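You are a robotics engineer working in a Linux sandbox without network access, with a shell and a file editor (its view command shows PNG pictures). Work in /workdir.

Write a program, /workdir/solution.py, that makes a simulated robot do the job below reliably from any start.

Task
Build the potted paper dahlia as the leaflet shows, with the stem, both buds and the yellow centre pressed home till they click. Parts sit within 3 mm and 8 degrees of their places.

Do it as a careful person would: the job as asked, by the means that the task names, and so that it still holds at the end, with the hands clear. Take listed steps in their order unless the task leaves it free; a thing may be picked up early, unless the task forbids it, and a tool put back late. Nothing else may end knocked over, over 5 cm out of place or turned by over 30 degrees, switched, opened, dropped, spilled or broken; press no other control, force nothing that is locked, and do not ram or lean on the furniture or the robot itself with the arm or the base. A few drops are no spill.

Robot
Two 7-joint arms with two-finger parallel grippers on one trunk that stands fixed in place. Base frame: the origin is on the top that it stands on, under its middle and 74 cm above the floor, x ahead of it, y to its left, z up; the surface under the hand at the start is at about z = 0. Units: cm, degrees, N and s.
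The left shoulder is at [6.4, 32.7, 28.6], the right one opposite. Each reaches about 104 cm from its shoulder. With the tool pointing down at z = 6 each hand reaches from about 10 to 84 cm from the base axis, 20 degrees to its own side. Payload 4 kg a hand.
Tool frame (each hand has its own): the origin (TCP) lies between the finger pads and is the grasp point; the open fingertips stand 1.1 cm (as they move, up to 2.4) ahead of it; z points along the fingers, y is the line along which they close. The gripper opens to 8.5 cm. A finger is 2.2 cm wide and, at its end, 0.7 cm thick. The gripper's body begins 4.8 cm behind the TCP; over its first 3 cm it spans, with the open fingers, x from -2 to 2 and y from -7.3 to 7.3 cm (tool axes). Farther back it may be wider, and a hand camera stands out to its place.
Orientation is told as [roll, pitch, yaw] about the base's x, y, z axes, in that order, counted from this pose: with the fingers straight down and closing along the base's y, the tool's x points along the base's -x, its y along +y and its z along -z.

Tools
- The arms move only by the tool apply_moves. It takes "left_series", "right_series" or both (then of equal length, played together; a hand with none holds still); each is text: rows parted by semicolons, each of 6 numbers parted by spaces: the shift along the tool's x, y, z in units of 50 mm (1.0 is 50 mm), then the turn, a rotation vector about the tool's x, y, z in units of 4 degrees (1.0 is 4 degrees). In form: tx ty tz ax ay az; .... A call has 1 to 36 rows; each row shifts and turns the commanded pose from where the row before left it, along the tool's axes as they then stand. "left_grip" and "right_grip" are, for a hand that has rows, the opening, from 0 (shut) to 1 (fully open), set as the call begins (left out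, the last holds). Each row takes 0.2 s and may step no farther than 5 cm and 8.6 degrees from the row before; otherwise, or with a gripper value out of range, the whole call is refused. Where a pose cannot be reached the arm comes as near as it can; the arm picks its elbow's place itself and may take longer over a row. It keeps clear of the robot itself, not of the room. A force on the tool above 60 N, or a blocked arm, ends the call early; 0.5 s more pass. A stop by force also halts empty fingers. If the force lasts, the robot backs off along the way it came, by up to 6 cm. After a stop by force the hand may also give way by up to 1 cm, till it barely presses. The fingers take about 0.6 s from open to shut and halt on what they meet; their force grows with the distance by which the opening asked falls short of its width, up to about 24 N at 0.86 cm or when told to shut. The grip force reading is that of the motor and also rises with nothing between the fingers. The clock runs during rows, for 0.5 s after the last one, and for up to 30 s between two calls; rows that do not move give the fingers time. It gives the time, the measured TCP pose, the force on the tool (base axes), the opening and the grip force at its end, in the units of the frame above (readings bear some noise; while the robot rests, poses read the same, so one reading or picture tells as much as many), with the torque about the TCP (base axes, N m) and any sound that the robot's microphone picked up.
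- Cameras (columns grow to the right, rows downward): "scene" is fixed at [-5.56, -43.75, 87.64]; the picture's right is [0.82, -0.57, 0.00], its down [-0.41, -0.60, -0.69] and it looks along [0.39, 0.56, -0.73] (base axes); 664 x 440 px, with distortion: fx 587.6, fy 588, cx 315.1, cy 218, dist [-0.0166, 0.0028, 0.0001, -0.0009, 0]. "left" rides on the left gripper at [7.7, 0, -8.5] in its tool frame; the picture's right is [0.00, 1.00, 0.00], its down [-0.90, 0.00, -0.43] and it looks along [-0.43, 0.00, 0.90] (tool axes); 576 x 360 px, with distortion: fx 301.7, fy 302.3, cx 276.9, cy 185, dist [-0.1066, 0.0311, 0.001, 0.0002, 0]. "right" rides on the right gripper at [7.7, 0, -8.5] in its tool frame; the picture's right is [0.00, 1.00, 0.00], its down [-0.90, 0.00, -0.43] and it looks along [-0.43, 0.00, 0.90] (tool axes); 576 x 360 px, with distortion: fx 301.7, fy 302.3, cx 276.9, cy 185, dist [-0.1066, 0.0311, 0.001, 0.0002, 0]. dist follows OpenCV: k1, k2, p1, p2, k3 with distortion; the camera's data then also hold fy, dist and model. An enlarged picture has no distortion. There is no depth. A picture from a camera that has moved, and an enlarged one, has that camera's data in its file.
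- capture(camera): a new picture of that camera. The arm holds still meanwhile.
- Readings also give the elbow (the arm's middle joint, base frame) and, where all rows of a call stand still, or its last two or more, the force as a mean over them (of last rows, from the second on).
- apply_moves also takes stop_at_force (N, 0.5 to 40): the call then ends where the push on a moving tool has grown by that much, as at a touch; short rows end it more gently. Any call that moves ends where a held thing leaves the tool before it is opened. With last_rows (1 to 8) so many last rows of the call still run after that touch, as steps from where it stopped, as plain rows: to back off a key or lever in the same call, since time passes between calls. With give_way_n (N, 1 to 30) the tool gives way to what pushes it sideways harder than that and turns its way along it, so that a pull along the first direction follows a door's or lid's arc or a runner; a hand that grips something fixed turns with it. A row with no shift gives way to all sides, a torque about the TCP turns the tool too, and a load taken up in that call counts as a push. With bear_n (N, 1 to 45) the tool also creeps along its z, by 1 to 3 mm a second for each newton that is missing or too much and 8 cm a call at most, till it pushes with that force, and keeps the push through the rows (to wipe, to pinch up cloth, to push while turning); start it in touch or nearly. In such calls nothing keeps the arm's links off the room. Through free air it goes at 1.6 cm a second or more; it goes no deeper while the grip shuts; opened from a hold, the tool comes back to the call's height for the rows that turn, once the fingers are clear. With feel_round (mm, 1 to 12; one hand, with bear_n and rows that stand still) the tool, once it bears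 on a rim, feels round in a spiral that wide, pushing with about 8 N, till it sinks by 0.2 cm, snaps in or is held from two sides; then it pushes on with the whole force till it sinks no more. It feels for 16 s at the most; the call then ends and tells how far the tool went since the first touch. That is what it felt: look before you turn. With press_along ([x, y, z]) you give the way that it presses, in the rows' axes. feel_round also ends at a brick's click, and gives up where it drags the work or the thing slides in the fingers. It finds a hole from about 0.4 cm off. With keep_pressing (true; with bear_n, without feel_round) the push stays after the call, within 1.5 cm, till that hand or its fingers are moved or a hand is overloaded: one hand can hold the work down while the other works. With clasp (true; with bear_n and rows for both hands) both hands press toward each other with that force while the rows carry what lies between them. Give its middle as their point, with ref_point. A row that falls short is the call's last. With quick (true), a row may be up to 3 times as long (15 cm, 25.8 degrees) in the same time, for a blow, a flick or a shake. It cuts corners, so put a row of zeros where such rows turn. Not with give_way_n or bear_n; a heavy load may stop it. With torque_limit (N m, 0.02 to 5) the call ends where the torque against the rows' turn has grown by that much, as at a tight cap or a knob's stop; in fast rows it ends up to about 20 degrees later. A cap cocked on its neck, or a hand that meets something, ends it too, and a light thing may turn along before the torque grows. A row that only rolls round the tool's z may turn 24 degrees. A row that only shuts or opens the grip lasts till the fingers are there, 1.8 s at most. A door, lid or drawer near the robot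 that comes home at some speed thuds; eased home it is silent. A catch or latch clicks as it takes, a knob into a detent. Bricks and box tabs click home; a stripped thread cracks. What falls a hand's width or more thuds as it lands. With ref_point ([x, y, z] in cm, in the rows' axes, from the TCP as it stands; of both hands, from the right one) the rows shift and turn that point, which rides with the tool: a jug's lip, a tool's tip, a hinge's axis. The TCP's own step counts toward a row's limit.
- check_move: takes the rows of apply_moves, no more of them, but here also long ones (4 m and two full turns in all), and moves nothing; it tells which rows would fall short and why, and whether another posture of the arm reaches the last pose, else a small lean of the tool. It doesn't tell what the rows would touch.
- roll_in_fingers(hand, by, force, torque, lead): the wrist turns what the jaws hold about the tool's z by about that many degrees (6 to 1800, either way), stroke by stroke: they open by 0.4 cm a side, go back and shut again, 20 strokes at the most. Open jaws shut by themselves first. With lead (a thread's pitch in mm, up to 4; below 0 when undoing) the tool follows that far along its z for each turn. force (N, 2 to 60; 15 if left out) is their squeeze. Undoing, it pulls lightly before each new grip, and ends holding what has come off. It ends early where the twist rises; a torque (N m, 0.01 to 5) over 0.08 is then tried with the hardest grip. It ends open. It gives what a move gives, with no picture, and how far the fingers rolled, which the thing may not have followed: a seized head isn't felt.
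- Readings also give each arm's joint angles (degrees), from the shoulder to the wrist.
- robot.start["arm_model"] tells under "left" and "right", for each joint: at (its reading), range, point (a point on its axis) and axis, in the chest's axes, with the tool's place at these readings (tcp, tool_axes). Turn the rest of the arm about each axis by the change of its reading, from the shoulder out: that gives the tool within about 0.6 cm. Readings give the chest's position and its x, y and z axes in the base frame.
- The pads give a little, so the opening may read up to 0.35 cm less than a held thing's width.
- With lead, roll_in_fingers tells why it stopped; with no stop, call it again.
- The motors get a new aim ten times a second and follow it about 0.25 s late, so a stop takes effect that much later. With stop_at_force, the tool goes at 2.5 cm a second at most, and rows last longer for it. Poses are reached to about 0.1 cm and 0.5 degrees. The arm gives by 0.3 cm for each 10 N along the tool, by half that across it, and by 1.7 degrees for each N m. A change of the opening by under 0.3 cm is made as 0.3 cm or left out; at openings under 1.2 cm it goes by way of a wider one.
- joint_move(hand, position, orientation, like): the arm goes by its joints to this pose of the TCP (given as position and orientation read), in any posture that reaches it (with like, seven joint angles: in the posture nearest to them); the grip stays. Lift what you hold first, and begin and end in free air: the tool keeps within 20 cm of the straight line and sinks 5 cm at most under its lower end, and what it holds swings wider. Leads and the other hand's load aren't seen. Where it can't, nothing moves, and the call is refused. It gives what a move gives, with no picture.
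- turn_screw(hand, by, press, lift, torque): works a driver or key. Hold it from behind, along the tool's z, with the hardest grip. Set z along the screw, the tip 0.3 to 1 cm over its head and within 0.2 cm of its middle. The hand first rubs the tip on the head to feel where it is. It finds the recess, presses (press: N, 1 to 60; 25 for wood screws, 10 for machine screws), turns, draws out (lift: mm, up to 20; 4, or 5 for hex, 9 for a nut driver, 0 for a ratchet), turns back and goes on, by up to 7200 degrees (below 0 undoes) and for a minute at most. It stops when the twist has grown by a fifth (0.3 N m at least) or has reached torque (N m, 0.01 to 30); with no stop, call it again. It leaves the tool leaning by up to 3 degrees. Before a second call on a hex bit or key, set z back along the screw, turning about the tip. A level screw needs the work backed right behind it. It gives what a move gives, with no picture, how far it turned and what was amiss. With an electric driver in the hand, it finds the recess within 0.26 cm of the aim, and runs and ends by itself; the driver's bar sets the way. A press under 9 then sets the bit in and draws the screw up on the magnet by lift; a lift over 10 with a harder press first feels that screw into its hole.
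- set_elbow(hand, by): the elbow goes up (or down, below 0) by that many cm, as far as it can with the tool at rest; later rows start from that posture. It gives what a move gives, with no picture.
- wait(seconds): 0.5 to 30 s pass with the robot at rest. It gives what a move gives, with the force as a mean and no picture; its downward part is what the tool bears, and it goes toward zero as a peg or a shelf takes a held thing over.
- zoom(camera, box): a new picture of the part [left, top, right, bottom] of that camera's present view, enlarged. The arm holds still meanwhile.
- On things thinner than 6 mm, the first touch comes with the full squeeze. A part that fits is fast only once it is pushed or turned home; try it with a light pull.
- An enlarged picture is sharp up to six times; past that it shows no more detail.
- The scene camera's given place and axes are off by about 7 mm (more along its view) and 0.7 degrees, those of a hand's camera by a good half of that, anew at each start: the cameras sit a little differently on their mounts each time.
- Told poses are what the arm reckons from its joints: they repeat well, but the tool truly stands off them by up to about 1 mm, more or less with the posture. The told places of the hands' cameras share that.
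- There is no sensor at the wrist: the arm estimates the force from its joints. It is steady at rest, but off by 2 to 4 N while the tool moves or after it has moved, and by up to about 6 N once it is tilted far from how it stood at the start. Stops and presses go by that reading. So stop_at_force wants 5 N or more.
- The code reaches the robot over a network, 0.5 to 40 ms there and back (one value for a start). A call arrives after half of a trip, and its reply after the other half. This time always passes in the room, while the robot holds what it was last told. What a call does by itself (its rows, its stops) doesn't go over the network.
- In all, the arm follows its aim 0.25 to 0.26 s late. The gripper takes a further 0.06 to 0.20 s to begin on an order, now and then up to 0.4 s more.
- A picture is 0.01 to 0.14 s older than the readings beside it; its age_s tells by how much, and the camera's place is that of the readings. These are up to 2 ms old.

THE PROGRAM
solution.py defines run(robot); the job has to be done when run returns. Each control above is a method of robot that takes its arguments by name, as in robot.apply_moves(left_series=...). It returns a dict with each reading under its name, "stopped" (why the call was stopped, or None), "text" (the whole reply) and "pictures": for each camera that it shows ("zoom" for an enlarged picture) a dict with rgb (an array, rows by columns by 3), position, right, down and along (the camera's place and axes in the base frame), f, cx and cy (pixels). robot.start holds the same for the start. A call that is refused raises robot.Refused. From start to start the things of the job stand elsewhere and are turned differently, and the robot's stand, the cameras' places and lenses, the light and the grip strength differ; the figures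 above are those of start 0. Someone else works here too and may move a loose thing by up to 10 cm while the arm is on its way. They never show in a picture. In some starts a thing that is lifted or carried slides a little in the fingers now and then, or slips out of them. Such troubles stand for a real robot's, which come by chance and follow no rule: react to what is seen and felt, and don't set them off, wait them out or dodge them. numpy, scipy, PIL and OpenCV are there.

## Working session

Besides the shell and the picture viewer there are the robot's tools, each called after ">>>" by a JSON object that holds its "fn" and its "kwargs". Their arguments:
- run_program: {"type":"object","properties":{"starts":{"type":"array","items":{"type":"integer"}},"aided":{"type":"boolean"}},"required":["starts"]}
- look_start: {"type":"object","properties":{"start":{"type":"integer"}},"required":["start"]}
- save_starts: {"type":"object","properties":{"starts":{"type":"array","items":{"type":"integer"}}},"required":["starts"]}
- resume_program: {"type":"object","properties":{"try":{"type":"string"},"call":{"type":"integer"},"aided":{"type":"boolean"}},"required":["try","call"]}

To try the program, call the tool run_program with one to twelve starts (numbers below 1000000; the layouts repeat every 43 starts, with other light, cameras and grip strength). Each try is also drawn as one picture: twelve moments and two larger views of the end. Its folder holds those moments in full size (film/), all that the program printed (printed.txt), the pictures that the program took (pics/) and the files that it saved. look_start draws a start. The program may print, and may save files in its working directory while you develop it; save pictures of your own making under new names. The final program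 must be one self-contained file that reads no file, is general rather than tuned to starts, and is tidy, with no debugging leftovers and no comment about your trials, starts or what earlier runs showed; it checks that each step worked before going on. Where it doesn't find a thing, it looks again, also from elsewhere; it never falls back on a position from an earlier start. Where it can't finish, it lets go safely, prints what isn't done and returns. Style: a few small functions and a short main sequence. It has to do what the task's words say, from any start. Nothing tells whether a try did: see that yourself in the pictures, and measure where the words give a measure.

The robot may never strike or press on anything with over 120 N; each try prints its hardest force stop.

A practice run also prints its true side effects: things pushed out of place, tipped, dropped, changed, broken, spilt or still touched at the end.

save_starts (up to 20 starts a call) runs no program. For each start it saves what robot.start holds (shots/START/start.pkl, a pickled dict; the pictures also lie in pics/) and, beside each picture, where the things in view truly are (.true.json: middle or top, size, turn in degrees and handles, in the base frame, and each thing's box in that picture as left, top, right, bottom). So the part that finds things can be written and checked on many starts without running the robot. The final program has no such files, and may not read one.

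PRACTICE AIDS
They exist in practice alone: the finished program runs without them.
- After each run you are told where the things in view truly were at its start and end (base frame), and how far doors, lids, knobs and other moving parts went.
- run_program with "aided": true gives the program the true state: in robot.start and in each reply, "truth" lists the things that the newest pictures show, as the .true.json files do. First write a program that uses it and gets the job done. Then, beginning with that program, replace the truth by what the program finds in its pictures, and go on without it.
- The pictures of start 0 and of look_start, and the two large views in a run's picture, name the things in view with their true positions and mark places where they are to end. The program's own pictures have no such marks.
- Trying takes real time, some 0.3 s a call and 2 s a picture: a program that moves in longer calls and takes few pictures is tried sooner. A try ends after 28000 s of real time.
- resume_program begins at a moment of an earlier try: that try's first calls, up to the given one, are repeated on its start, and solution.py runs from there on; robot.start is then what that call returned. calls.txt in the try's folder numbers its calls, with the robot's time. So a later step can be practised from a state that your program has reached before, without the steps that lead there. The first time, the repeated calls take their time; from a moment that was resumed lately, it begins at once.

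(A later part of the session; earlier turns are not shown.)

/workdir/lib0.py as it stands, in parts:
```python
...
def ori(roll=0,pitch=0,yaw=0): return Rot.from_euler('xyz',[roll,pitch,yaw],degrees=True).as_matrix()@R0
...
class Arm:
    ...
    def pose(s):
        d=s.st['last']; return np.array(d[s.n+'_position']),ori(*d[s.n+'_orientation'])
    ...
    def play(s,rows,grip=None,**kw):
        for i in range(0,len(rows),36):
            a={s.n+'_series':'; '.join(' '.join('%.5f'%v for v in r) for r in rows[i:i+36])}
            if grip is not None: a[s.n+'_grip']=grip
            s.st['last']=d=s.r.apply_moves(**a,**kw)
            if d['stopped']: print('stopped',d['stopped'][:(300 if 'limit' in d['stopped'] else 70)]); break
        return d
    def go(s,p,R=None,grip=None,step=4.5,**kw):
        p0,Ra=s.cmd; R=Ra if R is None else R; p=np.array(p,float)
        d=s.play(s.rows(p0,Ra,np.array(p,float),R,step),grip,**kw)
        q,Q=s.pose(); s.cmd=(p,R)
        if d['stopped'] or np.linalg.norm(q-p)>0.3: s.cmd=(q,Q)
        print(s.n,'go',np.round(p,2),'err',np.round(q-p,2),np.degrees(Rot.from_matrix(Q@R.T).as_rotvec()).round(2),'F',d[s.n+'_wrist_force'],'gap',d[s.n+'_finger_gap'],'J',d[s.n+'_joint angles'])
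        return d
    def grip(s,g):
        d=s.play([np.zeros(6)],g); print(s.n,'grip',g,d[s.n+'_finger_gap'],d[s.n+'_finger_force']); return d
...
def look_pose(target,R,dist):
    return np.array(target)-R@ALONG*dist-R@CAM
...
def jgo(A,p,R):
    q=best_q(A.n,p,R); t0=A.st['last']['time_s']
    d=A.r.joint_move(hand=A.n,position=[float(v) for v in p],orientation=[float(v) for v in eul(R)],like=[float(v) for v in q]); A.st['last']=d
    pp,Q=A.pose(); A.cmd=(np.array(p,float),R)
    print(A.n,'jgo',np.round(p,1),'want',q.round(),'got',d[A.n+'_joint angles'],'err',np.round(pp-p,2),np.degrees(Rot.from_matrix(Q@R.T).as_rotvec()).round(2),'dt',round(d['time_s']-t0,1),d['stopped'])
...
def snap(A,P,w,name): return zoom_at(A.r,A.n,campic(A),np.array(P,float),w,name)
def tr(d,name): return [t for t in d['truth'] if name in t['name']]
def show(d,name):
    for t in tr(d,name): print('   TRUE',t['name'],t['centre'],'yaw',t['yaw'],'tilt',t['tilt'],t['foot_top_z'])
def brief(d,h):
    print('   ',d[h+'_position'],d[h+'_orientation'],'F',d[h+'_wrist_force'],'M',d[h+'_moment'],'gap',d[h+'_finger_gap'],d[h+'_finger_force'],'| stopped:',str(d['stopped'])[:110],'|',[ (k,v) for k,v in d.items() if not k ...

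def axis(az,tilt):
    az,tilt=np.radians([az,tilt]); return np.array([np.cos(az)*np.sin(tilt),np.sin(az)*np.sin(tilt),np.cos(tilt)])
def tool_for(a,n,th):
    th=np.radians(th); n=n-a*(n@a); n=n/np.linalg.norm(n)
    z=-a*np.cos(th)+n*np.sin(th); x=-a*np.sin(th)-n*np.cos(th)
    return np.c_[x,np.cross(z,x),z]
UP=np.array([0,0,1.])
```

View /workdir/pics/m1.png

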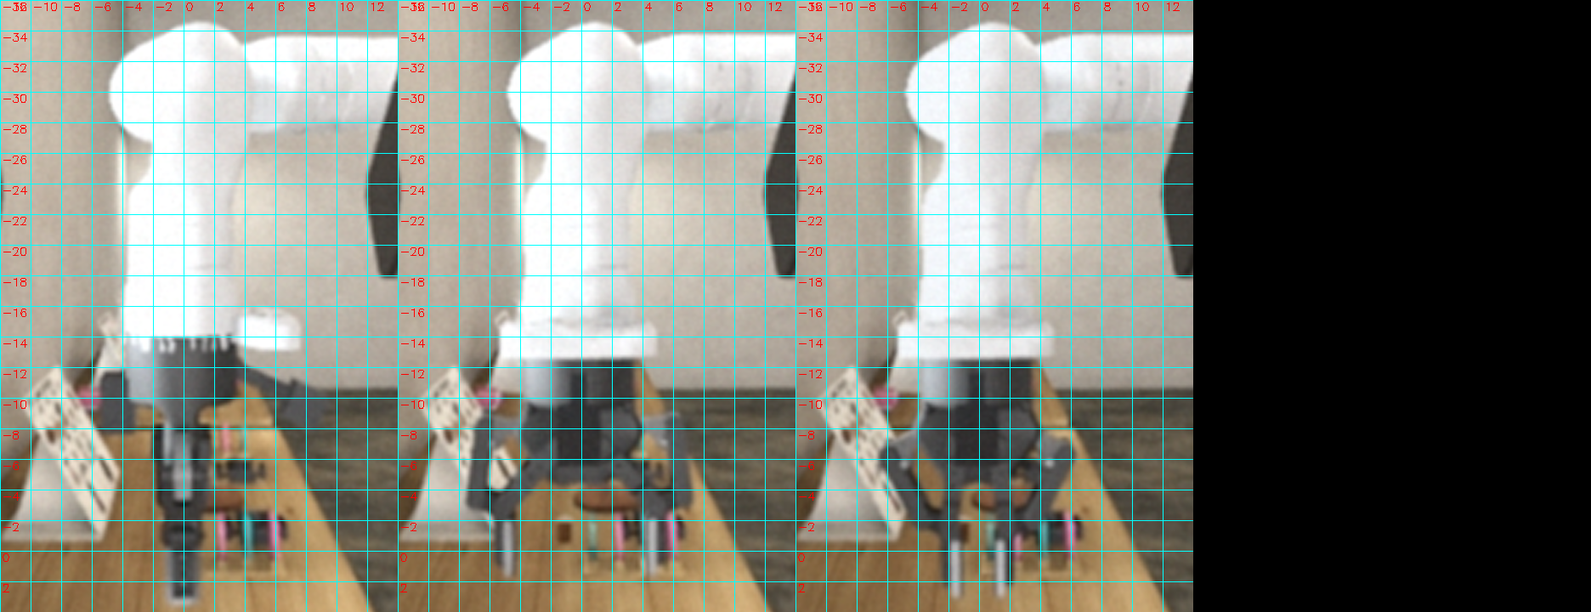

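```bash
cd /workdir; ls; cat lib0.py; echo ------; cat ex.py; echo -----; cat last.sh pr.sh tool_layouts.py mont.py
```

```text
ex.py
last.sh
lib0.py
mont.py
pics
pr.sh
runs
shots
solution.py
start0
tool_layouts.py
import numpy as np, cv2
from scipy.spatial.transform import Rotation as Rot
R0=np.diag([-1.,1.,-1.])
def ori(roll=0,pitch=0,yaw=0): return Rot.from_euler('xyz',[roll,pitch,yaw],degrees=True).as_matrix()@R0
def eul(R): return Rot.from_matrix(R@R0).as_euler('xyz',degrees=True)
class Arm:
    def __init__(s,robot,name,state):
        s.r=robot;s.n=name;s.st=state;s.cmd=s.pose()
    def pose(s):
        d=s.st['last']; return np.array(d[s.n+'_position']),ori(*d[s.n+'_orientation'])
    def rows(s,p0,Ra,p1,Rb,step=4.5,turn=8.0,n=None):
        rv=Rot.from_matrix(Ra.T@Rb).as_rotvec()
        n=n or max(1,int(np.ceil(max(np.linalg.norm(p1-p0)/step,np.degrees(np.linalg.norm(rv))/turn))))
        out=[]
        for i in range(n):
            R=Ra@Rot.from_rotvec(rv*i/n).as_matrix()
            out.append(np.r_[R.T@(p1-p0)/n/5,np.degrees(rv)/n/4])
        return out
    def play(s,rows,grip=None,**kw):
        for i in range(0,len(rows),36):
            a={s.n+'_series':'; '.join(' '.join('%.5f'%v for v in r) for r in rows[i:i+36])}
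            if grip is not None: a[s.n+'_grip']=grip
            s.st['last']=d=s.r.apply_moves(**a,**kw)
            if d['stopped']: print('stopped',d['stopped'][:(300 if 'limit' in d['stopped'] else 70)]); break
        return d
    def go(s,p,R=None,grip=None,step=4.5,**kw):
        p0,Ra=s.cmd; R=Ra if R is None else R; p=np.array(p,float)
        d=s.play(s.rows(p0,Ra,np.array(p,float),R,step),grip,**kw)
        q,Q=s.pose(); s.cmd=(p,R)
        if d['stopped'] or np.linalg.norm(q-p)>0.3: s.cmd=(q,Q)
        print(s.n,'go',np.round(p,2),'err',np.round(q-p,2),np.degrees(Rot.from_matrix(Q@R.T).as_rotvec()).round(2),'F',d[s.n+'_wrist_force'],'gap',d[s.n+'_finger_gap'],'J',d[s.n+'_joint angles'])
        return d
    def grip(s,g):
        d=s.play([np.zeros(6)],g); print(s.n,'grip',g,d[s.n+'_finger_gap'],d[s.n+'_finger_force']); return d
CAM=np.array([7.7,0,-8.5]); ALONG=np.array([-0.431,0,0.902])
def look_pose(target,R,dist):
    return np.array(target)-R@ALONG*dist-R@CAM
def project(pic,P):
    P=np.atleast_2d(P)-pic['position']; x=P@pic['right']/(P@pic['along']); y=P@pic['down']/(P@pic['along'])
    k=pic.get('dist',np.zeros(5)); r2=x*x+y*y; g=1+k[0]*r2+k[1]*r2*r2
    xd=x*g+2*k[2]*x*y+k[3]*(r2+2*x*x); yd=y*g+k[2]*(r2+2*y*y)+2*k[3]*x*y
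    return np.c_[pic['cx']+pic['f']*xd,pic['cy']+pic.get('fy',pic['f'])*yd]
def save(name,pic):
    import pickle
    cv2.imwrite(name+'.png',pic['rgb'][:,:,::-1]); pickle.dump(pic,open(name+'.pkl','wb'))

def rz(a):
    a=np.asarray(a,float);c,s,o,z=np.cos(a),np.sin(a),np.ones_like(a),np.zeros_like(a)
    return np.stack([c,-s,z,s,c,z,z,z,o],-1).reshape(a.shape+(3,3))
def ry(a):
    a=np.asarray(a,float);c,s,o,z=np.cos(a),np.sin(a),np.ones_like(a),np.zeros_like(a)
    return np.stack([c,z,s,z,o,z,-s,z,c],-1).reshape(a.shape+(3,3))
L1,L2,L3=42.08,31.44,30.95
FL=np.diag([-1.,-1,1])
LO=np.array([-175,-126,-175,2,-175,-117,-175]);HI=np.array([175,126,175,145,175,117,175])
def ik(hand,p,R,q3):
    sg=1 if hand=='left' else -1; S=np.array([6,33*sg,28.58])
    w=p-L3*R[...,2]-S; D=np.linalg.norm(w,axis=-1)
    q4=np.arccos(np.clip((D*D-L1*L1-L2*L2)/(2*L1*L2),-1,1)); a,b=L2*np.sin(q4),L1+L2*np.cos(q4)
    t=np.radians(q3)*sg+0*D; lat=a*np.sin(t); r2=w[...,0]**2+w[...,1]**2-lat**2
    rho=np.sqrt(np.maximum(r2,1e-6))
    q2=np.arctan2(rho,w[...,2])-np.arctan2(a*np.cos(t),b); q1=np.arctan2(w[...,1],w[...,0])-np.arctan2(lat,rho)
    M=np.swapaxes(rz(q1)@ry(q2)@rz(t)@ry(q4),-1,-2)@R@FL
    q5=np.arctan2(M[...,1,2],M[...,0,2]);q6=np.arccos(np.clip(M[...,2,2],-1,1));q7=np.arctan2(M[...,2,1],-M[...,2,0])
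    q=np.degrees(np.stack([-sg*q1,q2,sg*t,q4+0*t,sg*q5,q6,sg*q7],-1))
    q[...,3]=np.where(r2>0,q[...,3],0)
    return q
def fk(hand,q):
    sg=1 if hand=='left' else -1; S=np.array([6,33*sg,28.58]); q=np.radians(q)
    A=rz(-sg*q[...,0])@ry(q[...,1]); B=A@rz(sg*q[...,2])@ry(q[...,3]); C=B@rz(sg*q[...,4])@ry(q[...,5])@rz(sg*q[...,6])@FL
    E=S+L1*A[...,2];W=E+L2*B[...,2]
    return E,W,W+L3*C[...,2],C
def margin(q): return np.minimum(q-LO,HI-q).min(-1)
def best_q(hand,p,R):
    q=ik(hand,np.array(p,float),R,np.arange(-60,61,10.)); m=np.minimum(margin(q),25)-0.1*abs(q[:,2]); return q[m.argmax()]
def jgo(A,p,R):
    q=best_q(A.n,p,R); t0=A.st['last']['time_s']
    d=A.r.joint_move(hand=A.n,position=[float(v) for v in p],orientation=[float(v) for v in eul(R)],like=[float(v) for v in q]); A.st['last']=d
    pp,Q=A.pose(); A.cmd=(np.array(p,float),R)
    print(A.n,'jgo',np.round(p,1),'want',q.round(),'got',d[A.n+'_joint angles'],'err',np.round(pp-p,2),np.degrees(Rot.from_matrix(Q@R.T).as_rotvec()).round(2),'dt',round(d['time_s']-t0,1),d['stopped'])
def zoom_at(robot,cam,pic,P,w,name):
    u,v=project(pic,P)[0]; H,W=pic['rgb'].shape[:2]; h=w*H/W
    u=np.clip(u,w/2,W-w/2); v=np.clip(v,h/2,H-h/2)
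    d=robot.zoom(camera=cam,box=[int(u-w/2),int(v-h/2),int(u+w/2),int(v+h/2)]); save(name,d['pictures']['zoom']); return d
def campic(A):
    p,R=A.pose(); al=R@ALONG; rt=R[:,1]
    return dict(position=p+R@CAM,along=al,right=rt,down=np.cross(al,rt),f=301.7,cx=276.9,cy=185,rgb=np.zeros((360,576)))
def snap(A,P,w,name): return zoom_at(A.r,A.n,campic(A),np.array(P,float),w,name)
def tr(d,name): return [t for t in d['truth'] if name in t['name']]
def show(d,name):
    for t in tr(d,name): print('   TRUE',t['name'],t['centre'],'yaw',t['yaw'],'tilt',t['tilt'],t['foot_top_z'])
def brief(d,h):
    print('   ',d[h+'_position'],d[h+'_orientation'],'F',d[h+'_wrist_force'],'M',d[h+'_moment'],'gap',d[h+'_finger_gap'],d[h+'_finger_force'],'| stopped:',str(d['stopped'])[:110],'|',[ (k,v) for k,v in d.items() if not k.startswith(('left_','right_','chest')) and k not in('text','truth','pictures','stopped','arm_model') and not k.startswith(('stopped in','left j','right j'))])

def axis(az,tilt):
    az,tilt=np.radians([az,tilt]); return np.array([np.cos(az)*np.sin(tilt),np.sin(az)*np.sin(tilt),np.cos(tilt)])
def tool_for(a,n,th):
    th=np.radians(th); n=n-a*(n@a); n=n/np.linalg.norm(n)
    z=-a*np.cos(th)+n*np.sin(th); x=-a*np.sin(th)-n*np.cos(th)
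    return np.c_[x,np.cross(z,x),z]
UP=np.array([0,0,1.])
------
Z=[np.zeros(6)]
def run(robot):
    st={'last':robot.start}
    L=Arm(robot,'left',st); A=Arm(robot,'right',st)
    Rl=ori(0,-45,-90); jgo(L,look_pose([41.1,15.5,23],Rl,34),Rl)
    a=axis(25,84); g=np.array([53.3,4.4,1.0])+a*0.9
    R=tool_for(a,-UP,62); off=np.array([-0.45,0,1.8]); p=g-R@off
    jgo(A,p+[-8,0,28],R); A.go(p+[0,0,5],R,grip=0.45); A.go(p,R,stop_at_force=6)
    d=snap(A,g-a,220,'s0'); show(d,'centre')
    d=A.grip(0); brief(d,'right')
    d=snap(A,g-a,220,'s1'); show(d,'centre')
    A.go(p+[-8,0,28],R)
    d=snap(A,g-a+[-8,0,28],220,'s2'); show(d,'centre')
    top=np.array([41.1,15.5,21.3])
    R=tool_for(UP,axis(90,90),62); g=top+[0,0,2.3]; p=g-R@off
    jgo(A,p+[0,0,10],R); A.go(p+[0,0,1],R)
    d=snap(A,top+[0,0,1.5],250,'s3'); show(d,'centre'); t=tr(d,'centre')[0]
    p=p+[41.1-t['centre'][0],15.5-t['centre'][1],0];A.go(p+[0,0,1],R)
    d=snap(L,top+[0,0,1.5],100,'s4'); show(d,'centre')
    d=A.go(p-[0,0,2.2],R,stop_at_force=5); brief(d,'right')
    d=snap(L,top+[0,0,1.5],100,'s5'); show(d,'centre')
    d=A.grip(0.4); brief(d,'right')
    A.cmd=A.pose(); A.go(A.cmd[0]+[0,0,10])
    d=snap(L,top+[0,0,1.5],100,'s6'); show(d,'centre'); show(d,'ring')
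    R=ori(0,0,20); jgo(A,top+[0,0,10],R); A.go(top+[0,0,5.5],R,grip=0)
    d=A.go(top+[0,0,2],R,stop_at_force=5); brief(d,'right'); show(d,'centre')
    for f in (8,12,16,20,25,30):
        d=A.play(Z*8,bear_n=f); brief(d,'right'); show(d,'centre')
        if 'heard' in d: break
    d=snap(L,top+[0,0,1.5],100,'s7')
    d=A.play(Z*8,bear_n=1); brief(d,'right');A.cmd=A.pose()
    A.go(A.cmd[0]+[0,0,8])
    d=snap(L,top+[0,0,0],200,'s8'); show(d,'centre'); show(d,'ring'); show(d,'stem')
-----
#!/bin/bash
# montage of the s*.png of the newest run
d=$(ls -d /workdir/runs/* | tail -1); cd $d; echo $d
python3 /workdir/mont.py /workdir/pics/m1.png ${1:-3} ${2:-1} $(ls s*.png | sort -V)
#!/bin/bash
d=$(ls -d /workdir/runs/* | tail -1); sed 's/("right joints allow[^)]*)//; s/("left joints allow[^)]*)//' $d/printed.txt | cut -c1-${1:-220}
import json,pickle,glob,os,numpy as np,sys
short={'plaster-filled pot':'pot','leaf ring':'leaf','large petal ring':'L','medium petal ring':'M','small petal ring':'S','dahlia stem':'stem','dahlia bud':'bud','dahlia centre':'ctr','leaflet':'lf'}
def things(s):
    T={}
    for c in ['scene','left','right']:
        for t in json.load(open(f'/workdir/shots/{s}/pics/000_{c}.true.json'))['things']:
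            T[(t['name'],tuple(t['centre']))]=t
    return list(T.values())
if __name__=='__main__':
  for s in sorted(int(x) for x in os.listdir('shots')):
    if s<20: continue
    d=pickle.load(open(f'shots/{s}/start.pkl','rb'))
    print(s,'cam',d['pictures']['scene']['position'].round(),' '.join(f"{short[t['name']]}({t['centre'][0]:.0f},{t['centre'][1]:.0f}"+(f",t{t['tilt']}" if t['tilt'] else '')+")" for t in things(s) if t['name'] in short), d['arm_model']['left']['point'][0],d['arm_model']['right']['point'][0])
import sys
from PIL import Image
def mont(files,cols,out,scale=1.0):
    ims=[Image.open(f).convert('RGB') for f in files]
    w=max(i.width for i in ims); h=max(i.height for i in ims)
    W=Image.new('RGB',(w*cols,h*((len(ims)+cols-1)//cols)))
    for i,m in enumerate(ims): W.paste(m,((i%cols)*w,(i//cols)*h))
    if scale!=1: W=W.resize((int(W.width*scale),int(W.height*scale)),Image.LANCZOS)
    W.save(out)
if __name__=='__main__':
    mont(sys.argv[4:],int(sys.argv[2]),sys.argv[1],float(sys.argv[3]))
```

View /workdir/start0/pics/000_scene.png

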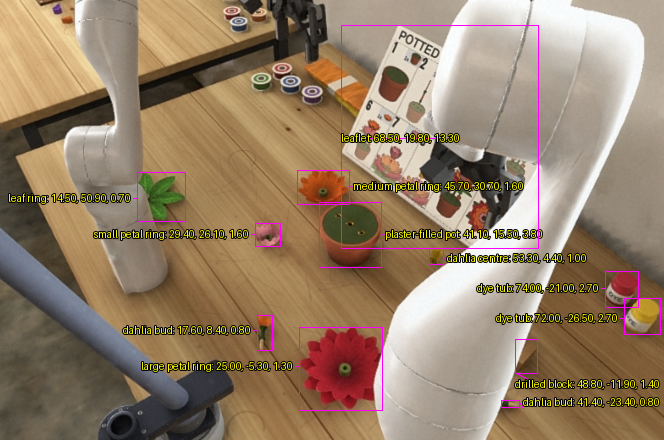

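```bash
cd /workdir; cat > ex.py <<'EOF'
Z=[np.zeros(6)]
FLIP=np.diag([-1.,-1,1])
def run(robot):
    st={'last':robot.start}
    L=Arm(robot,'left',st); A=Arm(robot,'right',st)
    Rl=ori(0,-45,-90); jgo(L,look_pose([41.1,15.5,23],Rl,34),Rl)
    a=axis(25,84); g=np.array([53.3,4.4,1.0])+a*0.95
    R=tool_for(a,-UP,80)@FLIP; off=np.array([-0.45,0,1.6]); p=g-R@off
    jgo(A,p+[-8,0,28],R); A.go(p+[0,0,8],R,grip=0.45)
    d=snap(A,g-a,220,'s0'); show(d,'centre')
    A.go(p,R,stop_at_force=6)
    d=A.grip(0); brief(d,'right')
    d=snap(A,g-a,220,'s1'); show(d,'centre')
    A.go(p+[-8,0,28],R)
    d=snap(A,g-a+[-8,0,28],220,'s2'); show(d,'centre')
    top=np.array([41.1,15.5,21.3])
    R=tool_for(UP,axis(70,90),80)@FLIP; g=top+[0,0,2.35]; p=g-R@off
    jgo(A,p+[0,0,10],R); A.go(p+[0,0,1.5],R)
    d=snap(A,top+[0,0,1.5],200,'s3'); show(d,'centre'); t=tr(d,'centre')[0]
    p=p+[41.1-t['centre'][0],15.5-t['centre'][1],0];A.go(p+[0,0,1],R)
    d=snap(L,top+[0,0,1.5],100,'s4'); show(d,'centre')
    d=A.go(p-[0,0,1.6],R,stop_at_force=5); brief(d,'right')
    d=snap(L,top+[0,0,1.5],100,'s5'); show(d,'centre')
    for f in (8,12,16,20,25):
        d=A.play(Z*8,bear_n=f,press_along=[float(v) for v in R.T@-UP]); brief(d,'right'); show(d,'centre')
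        if 'heard' in d: break
    d=snap(L,top+[0,0,1.5],100,'s6'); show(d,'centre'); show(d,'ring')
    d=A.play(Z*8,bear_n=1,press_along=[float(v) for v in R.T@-UP]); brief(d,'right');A.cmd=A.pose()
    d=A.grip(0.4); brief(d,'right')
    A.cmd=A.pose(); A.go(A.cmd[0]+[0,0,10])
    d=snap(L,top+[0,0,1.5],100,'s7'); show(d,'centre'); show(d,'ring')
    R=ori(0,0,20); jgo(A,top+[0,0,10],R); A.go(top+[0,0,5.5],R,grip=0)
    d=A.go(top+[0,0,2],R,stop_at_force=5); brief(d,'right'); show(d,'centre')
    for f in (8,12,16,20,25,30):
        d=A.play(Z*8,bear_n=f); brief(d,'right'); show(d,'centre')
        if 'heard' in d: break
    d=A.play(Z*8,bear_n=1); brief(d,'right');A.cmd=A.pose()
    A.go(A.cmd[0]+[0,0,8])
    d=snap(L,top+[0,0,0],200,'s8'); show(d,'centre'); show(d,'ring'); show(d,'stem')
EOF
cat lib0.py ex.py > solution.py
```

```text
(no output)
```

>>> {"fn": "resume_program", "kwargs": {"try": "runs/014_start0", "call": 113, "aided": true}}

```text
start 0: the program ran to its end; ended at 255 s after 37 calls; force stops 0; side effects: none; picture: runs/018_start0/film.png
truly, at the start (base frame, cm): plaster-filled pot middle [41.1, 15.5, 3.8], turned -81.0 degrees; leaf ring middle [14.5, 50.9, 0.7], turned 18.0 degrees; large petal ring middle [25.0, -5.3, 1.3], turned -87.0 degrees; medium petal ring middle [45.7, 30.7, 1.6], turned -83.0 degrees; small petal ring middle [29.4, 26.1, 1.6], turned 118.0 degrees; dahlia stem middle [48.8, -11.9, 8.6], turned -81.0 degrees; dahlia bud middle [17.6, 8.4, 0.8], turned -126.0 degrees; dahlia bud middle [41.4, -23.4, 0.8], turned -40.0 degrees; dahlia centre middle [53.3, 4.4, 1.0], turned -155.0 degrees; drilled block middle [48.8, -11.9, 1.4], turned -81.0 degrees; leaflet middle [68.5, 19.8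, 13.3], turned -84.0 degrees; dye tub middle [74.0, -21.0, 2.7], turned -80.0 degrees; dye tub middle [72.0, -26.5, 2.7], turned -115.0 degrees
truly, at the end (base frame, cm): plaster-filled pot middle [40.9, 15.5, 3.8], turned -81.0 degrees; leaf ring middle [40.6, 15.7, 15.2], turned 137.0 degrees; large petal ring middle [40.9, 15.4, 17.2], turned -84.0 degrees; medium petal ring middle [40.9, 15.4, 18.8], turned -84.0 degrees; small petal ring middle [40.9, 15.5, 20.2], turned 112.0 degrees; dahlia stem middle [40.9, 15.5, 13.3], turned -81.0 degrees; dahlia bud middle [17.6, 8.4, 0.8], turned -126.0 degrees; dahlia bud middle [41.4, 12.6, 8.8], turned -94.0 degrees; dahlia centre middle [40.9, 15.5, 21.5], turned -96.0 degrees; leaflet middle [68.5, 19.8, 13.3], turned -84.0 degrees; drilled block middle [48.8, -11.9, 1.4], turned -81.0 degrees
n row 1 (right hand): the force on the tool changed by as much as was asked; the commanded pose now l | [('time_s', 239.1), ('stops so far', '1, the hardest at 60 N')]
   TRUE dahlia centre [40.9, 15.5, 21.5] yaw -96.0 tilt 0 [20.1, 22.9]
    [41.1, 15.54, 25.22] [0.1, -0.3, 19.8] F [-1.1, -1.5, 7.9] M [0.15, 0.09, 0.02] gap 0.0 13.9 | stopped: None | [('time_s', 241.2), ('stops so far', '1, the hardest at 60 N')]
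   TRUE dahlia centre [40.9, 15.5, 21.5] yaw -96.0 tilt 0 [20.1, 22.9]
    [41.09, 15.59, 25.22] [0.2, -0.5, 19.8] F [-1.3, -2.3, 13.1] M [0.23, 0.14, 0.08] gap 0.0 13.7 | stopped: None | [('time_s', 243.4), ('stops so far', '1, the hardest at 60 N')]
   TRUE dahlia centre [40.9, 15.5, 21.5] yaw -96.0 tilt 0 [20.1, 22.9]
    [41.15, 15.61, 25.2] [0.3, -0.6, 19.9] F [-2.2, -2.4, 15.3] M [0.12, 0.06, 0.08] gap 0.0 13.8 | stopped: None | [('time_s', 245.5), ('stops so far', '1, the hardest at 60 N')]
   TRUE dahlia centre [41.0, 15.6, 21.5] yaw -96.0 tilt 0 [20.0, 22.9]
    [41.17, 15.66, 25.2] [0.4, -0.7, 19.8] F [-1.8, -3.0, 19.1] M [0.14, 0.01, 0.04] gap 0.0 14.0 | stopped: None | [('time_s', 247.6), ('stops so far', '1, the hardest at 60 N')]
   TRUE dahlia centre [41.0, 15.6, 21.5] yaw -95.0 tilt 1 [20.0, 22.9]
    [41.22, 15.76, 25.2] [0.7, -0.9, 19.8] F [-2.5, -3.0, 25.0] M [0.22, 0.02, 0.12] gap 0.0 14.0 | stopped: None | [('time_s', 249.7), ('stops so far', '1, the hardest at 60 N')]
   TRUE dahlia centre [41.0, 15.6, 21.5] yaw -96.0 tilt 1 [20.0, 22.9]
    [41.2, 15.76, 25.2] [0.8, -1.1, 19.8] F [-2.1, -2.4, 28.7] M [0.17, 0.04, 0.03] gap 0.0 13.6 | stopped: None | [('time_s', 251.9), ('stops so far', '1, the hardest at 60 N')]
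   TRUE dahlia centre [41.0, 15.6, 21.5] yaw -96.0 tilt 0 [20.0, 22.9]
    [41.11, 15.56, 25.21] [-0.1, -0.1, 19.8] F [-0.9, -1.5, 1.1] M [0.21, 0.05, 0.04] gap 0.0 14.0 | stopped: None | [('time_s', 254.0), ('stops so far', '1, the hardest at 60 N')]
right go [41.11 15.56 33.21] err [ 0.08 -0.08 -0.05] [ 0.03 -0.09 -0.  ] F [0.0, -0.4, -0.6] gap 0.0 J [53.8, 43.2, -0.5, 37.9, 0.5, 98.8, 145.7]
   TRUE dahlia centre [40.9, 15.5, 21.5] yaw -96.0 tilt 0 [20.1, 22.9]
   TRUE leaf ring [40.6, 15.7, 15.2] yaw 137.0 tilt 0 [14.5, 15.8]
   TRUE large petal ring [40.9, 15.4, 17.2] yaw -84.0 tilt 0 [15.8, 18.5]
   TRUE medium petal ring [40.9, 15.4, 18.8] yaw -84.0 tilt 0 [17.2, 20.4]
   TRUE small petal ring [40.9, 15.5, 20.2] yaw 112.0 tilt 0 [18.6, 21.8]
   TRUE dahlia stem [40.9, 15.5, 13.3] yaw -81.0 tilt 0 [5.4, 21.3]
```

```bash
cd /workdir; ./pr.sh 200 | head -48; ./last.sh 3 0.8
```

```text
left jgo [41.1 36.1 33.8] want [-50.  21. -20.  94. -31.  92. -54.] got [-49.0, 20.9, -18.3, 93.6, -31.5, 91.8, -53.5] err [-0.02  0.02 -0.03] [-0.2  -0.21  0.41] dt 2.7 None
right jgo [46.7  5.  30.7] want [ 42.  39.  -0.  51.  -1.  94. -17.] got [41.8, 38.6, -1.3, 51.3, -0.2, 93.7, -17.9] err [ 0.01  0.02 -0.05] [-0.01 -0.22 -0.09] dt 4.8 None
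right go [54.66  5.04 10.66] err [ 0.09 -0.04  0.08] [-0.05 -0.13 -0.09] F [0.0, -1.2, 0.5] gap 3.81 J [37.0, 55.0, -1.1, 55.7, 0.1, 73.1, -12.7]
   TRUE dahlia centre [53.3, 4.4, 1.0] yaw -155.0 tilt 84 [-0.2, 2.3]
right go [54.66  5.04  2.66] err [ 0.03 -0.02 -0.02] [-0.05 -0.13 -0.09] F [-0.5, -2.5, -0.1] gap 3.81 J [37.0, 60.6, -1.1, 59.5, 0.2, 63.7, -12.7]
right grip 0 2.19 23.9
    [54.7, 5.03, 2.67] [0.1, -3.9, -155.1] F [-0.5, -2.4, 0.6] M [0.31, 0.12, 0.06] gap 2.19 23.9 | stopped: None | [('time_s', 198.8), ('stops so far', '1, the hardest at 60 N')]
   TRUE dahlia centre [53.3, 4.4, 1.0] yaw -155.0 tilt 84 [-0.2, 2.3]
right go [46.66  5.04 30.66] err [ 0.11  0.03 -0.09] [-0.05 -0.13 -0.09] F [0.6, -0.1, -0.5] gap 2.19 J [41.6, 38.9, -1.8, 51.0, 0.1, 93.9, -18.1]
   TRUE dahlia centre [45.4, 4.4, 28.9] yaw -155.0 tilt 84 [27.7, 30.2]
right jgo [40.6 14.1 34.4] want [  45.   22.   10.  130. -140.   60.  159.] got [46.8, 22.0, 12.1, 130.6, -139.2, 60.3, 158.5] err [ 0.   -0.    0.02] [-0.16 -0.16  0.02] dt 10.9 None
right go [40.59 14.09 25.87] err [0.03 0.02 0.02] [ 0.02 -0.25  0.02] F [-2.2, 0.9, 4.2] gap 2.16 J [45.4, 37.1, 10.9, 134.0, -145.0, 76.0, 169.3]
   TRUE dahlia centre [41.1, 15.4, 24.2] yaw -96.0 tilt 4 [22.6, 25.7]
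right go [40.59 14.19 25.37] err [-0.01  0.02 -0.02] [-0.16 -0.15  0.02] F [-1.0, 0.8, 4.2] gap 2.16 J [47.0, 38.0, 12.8, 134.1, -145.2, 77.1, 168.7]
   TRUE dahlia centre [41.0, 15.5, 23.6] yaw -96.0 tilt 4 [22.1, 25.2]
stopped stopped in row 1 (right hand): the force on the tool changed by as muc
right go [40.59 14.19 22.77] err [ 0.08 -0.06  0.55] [-0.04 -0.44 -0.06] F [-0.5, 0.7, 5.5] gap 2.16 J [50.9, 42.7, 18.4, 134.4, -146.0, 83.3, 167.6]
    [40.67, 14.13, 23.32] [2.5, 80.1, -107.6] F [-0.5, 0.7, 5.5] M [-0.5, 0.28, 0.1] gap 2.16 23.8 | stopped: stopped in row 1 (right hand): the force on the tool changed by as much as was asked; the 
   TRUE dahlia centre [41.1, 15.5, 21.6] yaw -96.0 tilt 4 [20.1, 23.1]
    [40.64, 14.15, 23.31] [0.7, 80.5, -109.5] F [0.0, 0.1, 8.5] M [-0.45, 0.35, -0.02] gap 2.16 23.9 | stopped: None | [('time_s', 218.0), ('stops so far', '1, the hardest at 60 N')]
   TRUE dahlia centre [41.1, 15.5, 21.6] yaw -96.0 tilt 4 [20.1, 23.1]
    [40.7, 14.18, 23.27] [1.3, 80.5, -108.9] F [-1.0, -0.6, 11.7] M [-0.35, 0.35, 0.05] gap 2.16 23.7 | stopped: None | [('time_s', 220.2), ('stops so far', '1, the hardest at 60 N')]
   TRUE dahlia centre [41.1, 15.5, 21.6] yaw -96.0 tilt 4 [20.1, 23.1]
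    [40.66, 14.21, 23.19] [1.8, 81.0, -108.3] F [-0.3, -0.9, 16.6] M [-0.38, 0.34, 0.03] gap 2.16 24.1 | stopped: None | [('time_s', 222.3), ('stops so far', '1, the hardest at 60 N')]
   TRUE dahlia centre [41.1, 15.6, 21.5] yaw -96.0 tilt 4 [20.0, 23.0]
    [40.7, 14.17, 23.13] [2.8, 81.3, -107.4] F [-0.1, -1.6, 19.9] M [-0.29, 0.23, 0.16] gap 2.16 23.7 | stopped: None | [('time_s', 224.4), ('heard', 'snap'), ('stops so far', '1, the hardest at 60 N'
   TRUE dahlia centre [41.2, 15.5, 21.5] yaw -96.0 tilt 4 [20.0, 23.0]
   TRUE dahlia centre [41.2, 15.5, 21.5] yaw -96.0 tilt 4 [20.0, 23.0]
   TRUE leaf ring [40.8, 15.8, 15.2] yaw 137.0 tilt 0 [14.4, 15.9]
   TRUE large petal ring [41.1, 15.5, 17.2] yaw -84.0 tilt 0 [15.7, 18.6]
   TRUE medium petal ring [41.1, 15.5, 18.8] yaw -84.0 tilt 0 [17.2, 20.4]
   TRUE small petal ring [41.2, 15.6, 20.2] yaw 113.0 tilt 0 [18.6, 21.9]
    [40.58, 14.19, 23.15] [0.1, 80.0, -110.0] F [-1.4, 0.6, 0.9] M [-0.39, 0.41, 0.23] gap 2.16 24.3 | stopped: None | [('time_s', 226.6), ('stops so far', '1, the hardest at 60 N')]
right grip 0.4 3.39 0.3
    [40.59, 14.25, 23.22] [-0.1, 80.1, -110.1] F [-1.2, 1.9, 5.4] M [-0.24, 0.48, 0.01] gap 3.39 0.3 | stopped: None | [('time_s', 227.5), ('stops so far', '1, the hardest at 60 N')]
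right go [40.59 14.25 33.22] err [-0.02 -0.08 -0.09] [-0.21  0.02 -0.1 ] F [-1.2, 1.9, 2.9] gap 3.39 J [53.3, 24.5, 20.5, 131.5, -139.4, 64.8, 157.0]
   TRUE dahlia centre [40.9, 15.5, 21.5] yaw -96.0 tilt 0 [20.1, 22.9]
   TRUE leaf ring [40.6, 15.7, 15.2] yaw 137.0 tilt 0 [14.5, 15.8]
   TRUE large petal ring [40.9, 15.4, 17.2] yaw -84.0 tilt 0 [15.8, 18.5]
   TRUE medium petal ring [40.9, 15.4, 18.8] yaw -84.0 tilt 0 [17.2, 20.4]
   TRUE small petal ring [40.9, 15.5, 20.2] yaw 112.0 tilt 0 [18.6, 21.8]
right jgo [41.1 15.5 31.3] want [ 54.  43.  -0.  42.  -0.  95. 146.] got [54.7, 42.6, 2.0, 42.4, -1.2, 95.0, 146.5] err [ 0.03 -0.04  0.08] [-0.03 -0.22 -0.2 ] dt 7.7 None
right go [41.1 15.5 26.8] err [0.04 0.   0.  ] [-0.06 -0.13 -0.2 ] F [-0.8, -1.0, 0.7] gap 0.0 J [54.6, 42.5, 1.3, 50.8, -0.7, 86.6, 146.3]
stopped stopped in row 1 (right hand): the force on the tool changed by as muc
right go [41.1 15.5 23.3] err [0.01 0.04 1.93] [-0.06 -0.13 -0.2 ] F [-1.1, -1.4, 2.0] gap 0.0 J [54.4, 42.8, 0.9, 53.1, -0.5, 84.0, 146.1]
    [41.11, 15.54, 25.23] [-0.1, -0.1, 19.8] F [-1.1, -1.4, 2.0] M [0.17, 0.03, -0.08] gap 0.0 14.8 | stopped: stopped in row 1 (right hand): the force on the tool changed by as much as was asked; the
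   TRUE dahlia centre [40.9, 15.5, 21.5] yaw -96.0 tilt 0 [20.1, 22.9]
    [41.1, 15.54, 25.22] [0.1, -0.3, 19.8] F [-1.1, -1.5, 7.9] M [0.15, 0.09, 0.02] gap 0.0 13.9 | stopped: None | [('time_s', 241.2), ('stops so far', '1, the hardest at 60 N')]
/workdir/runs/018_start0
```

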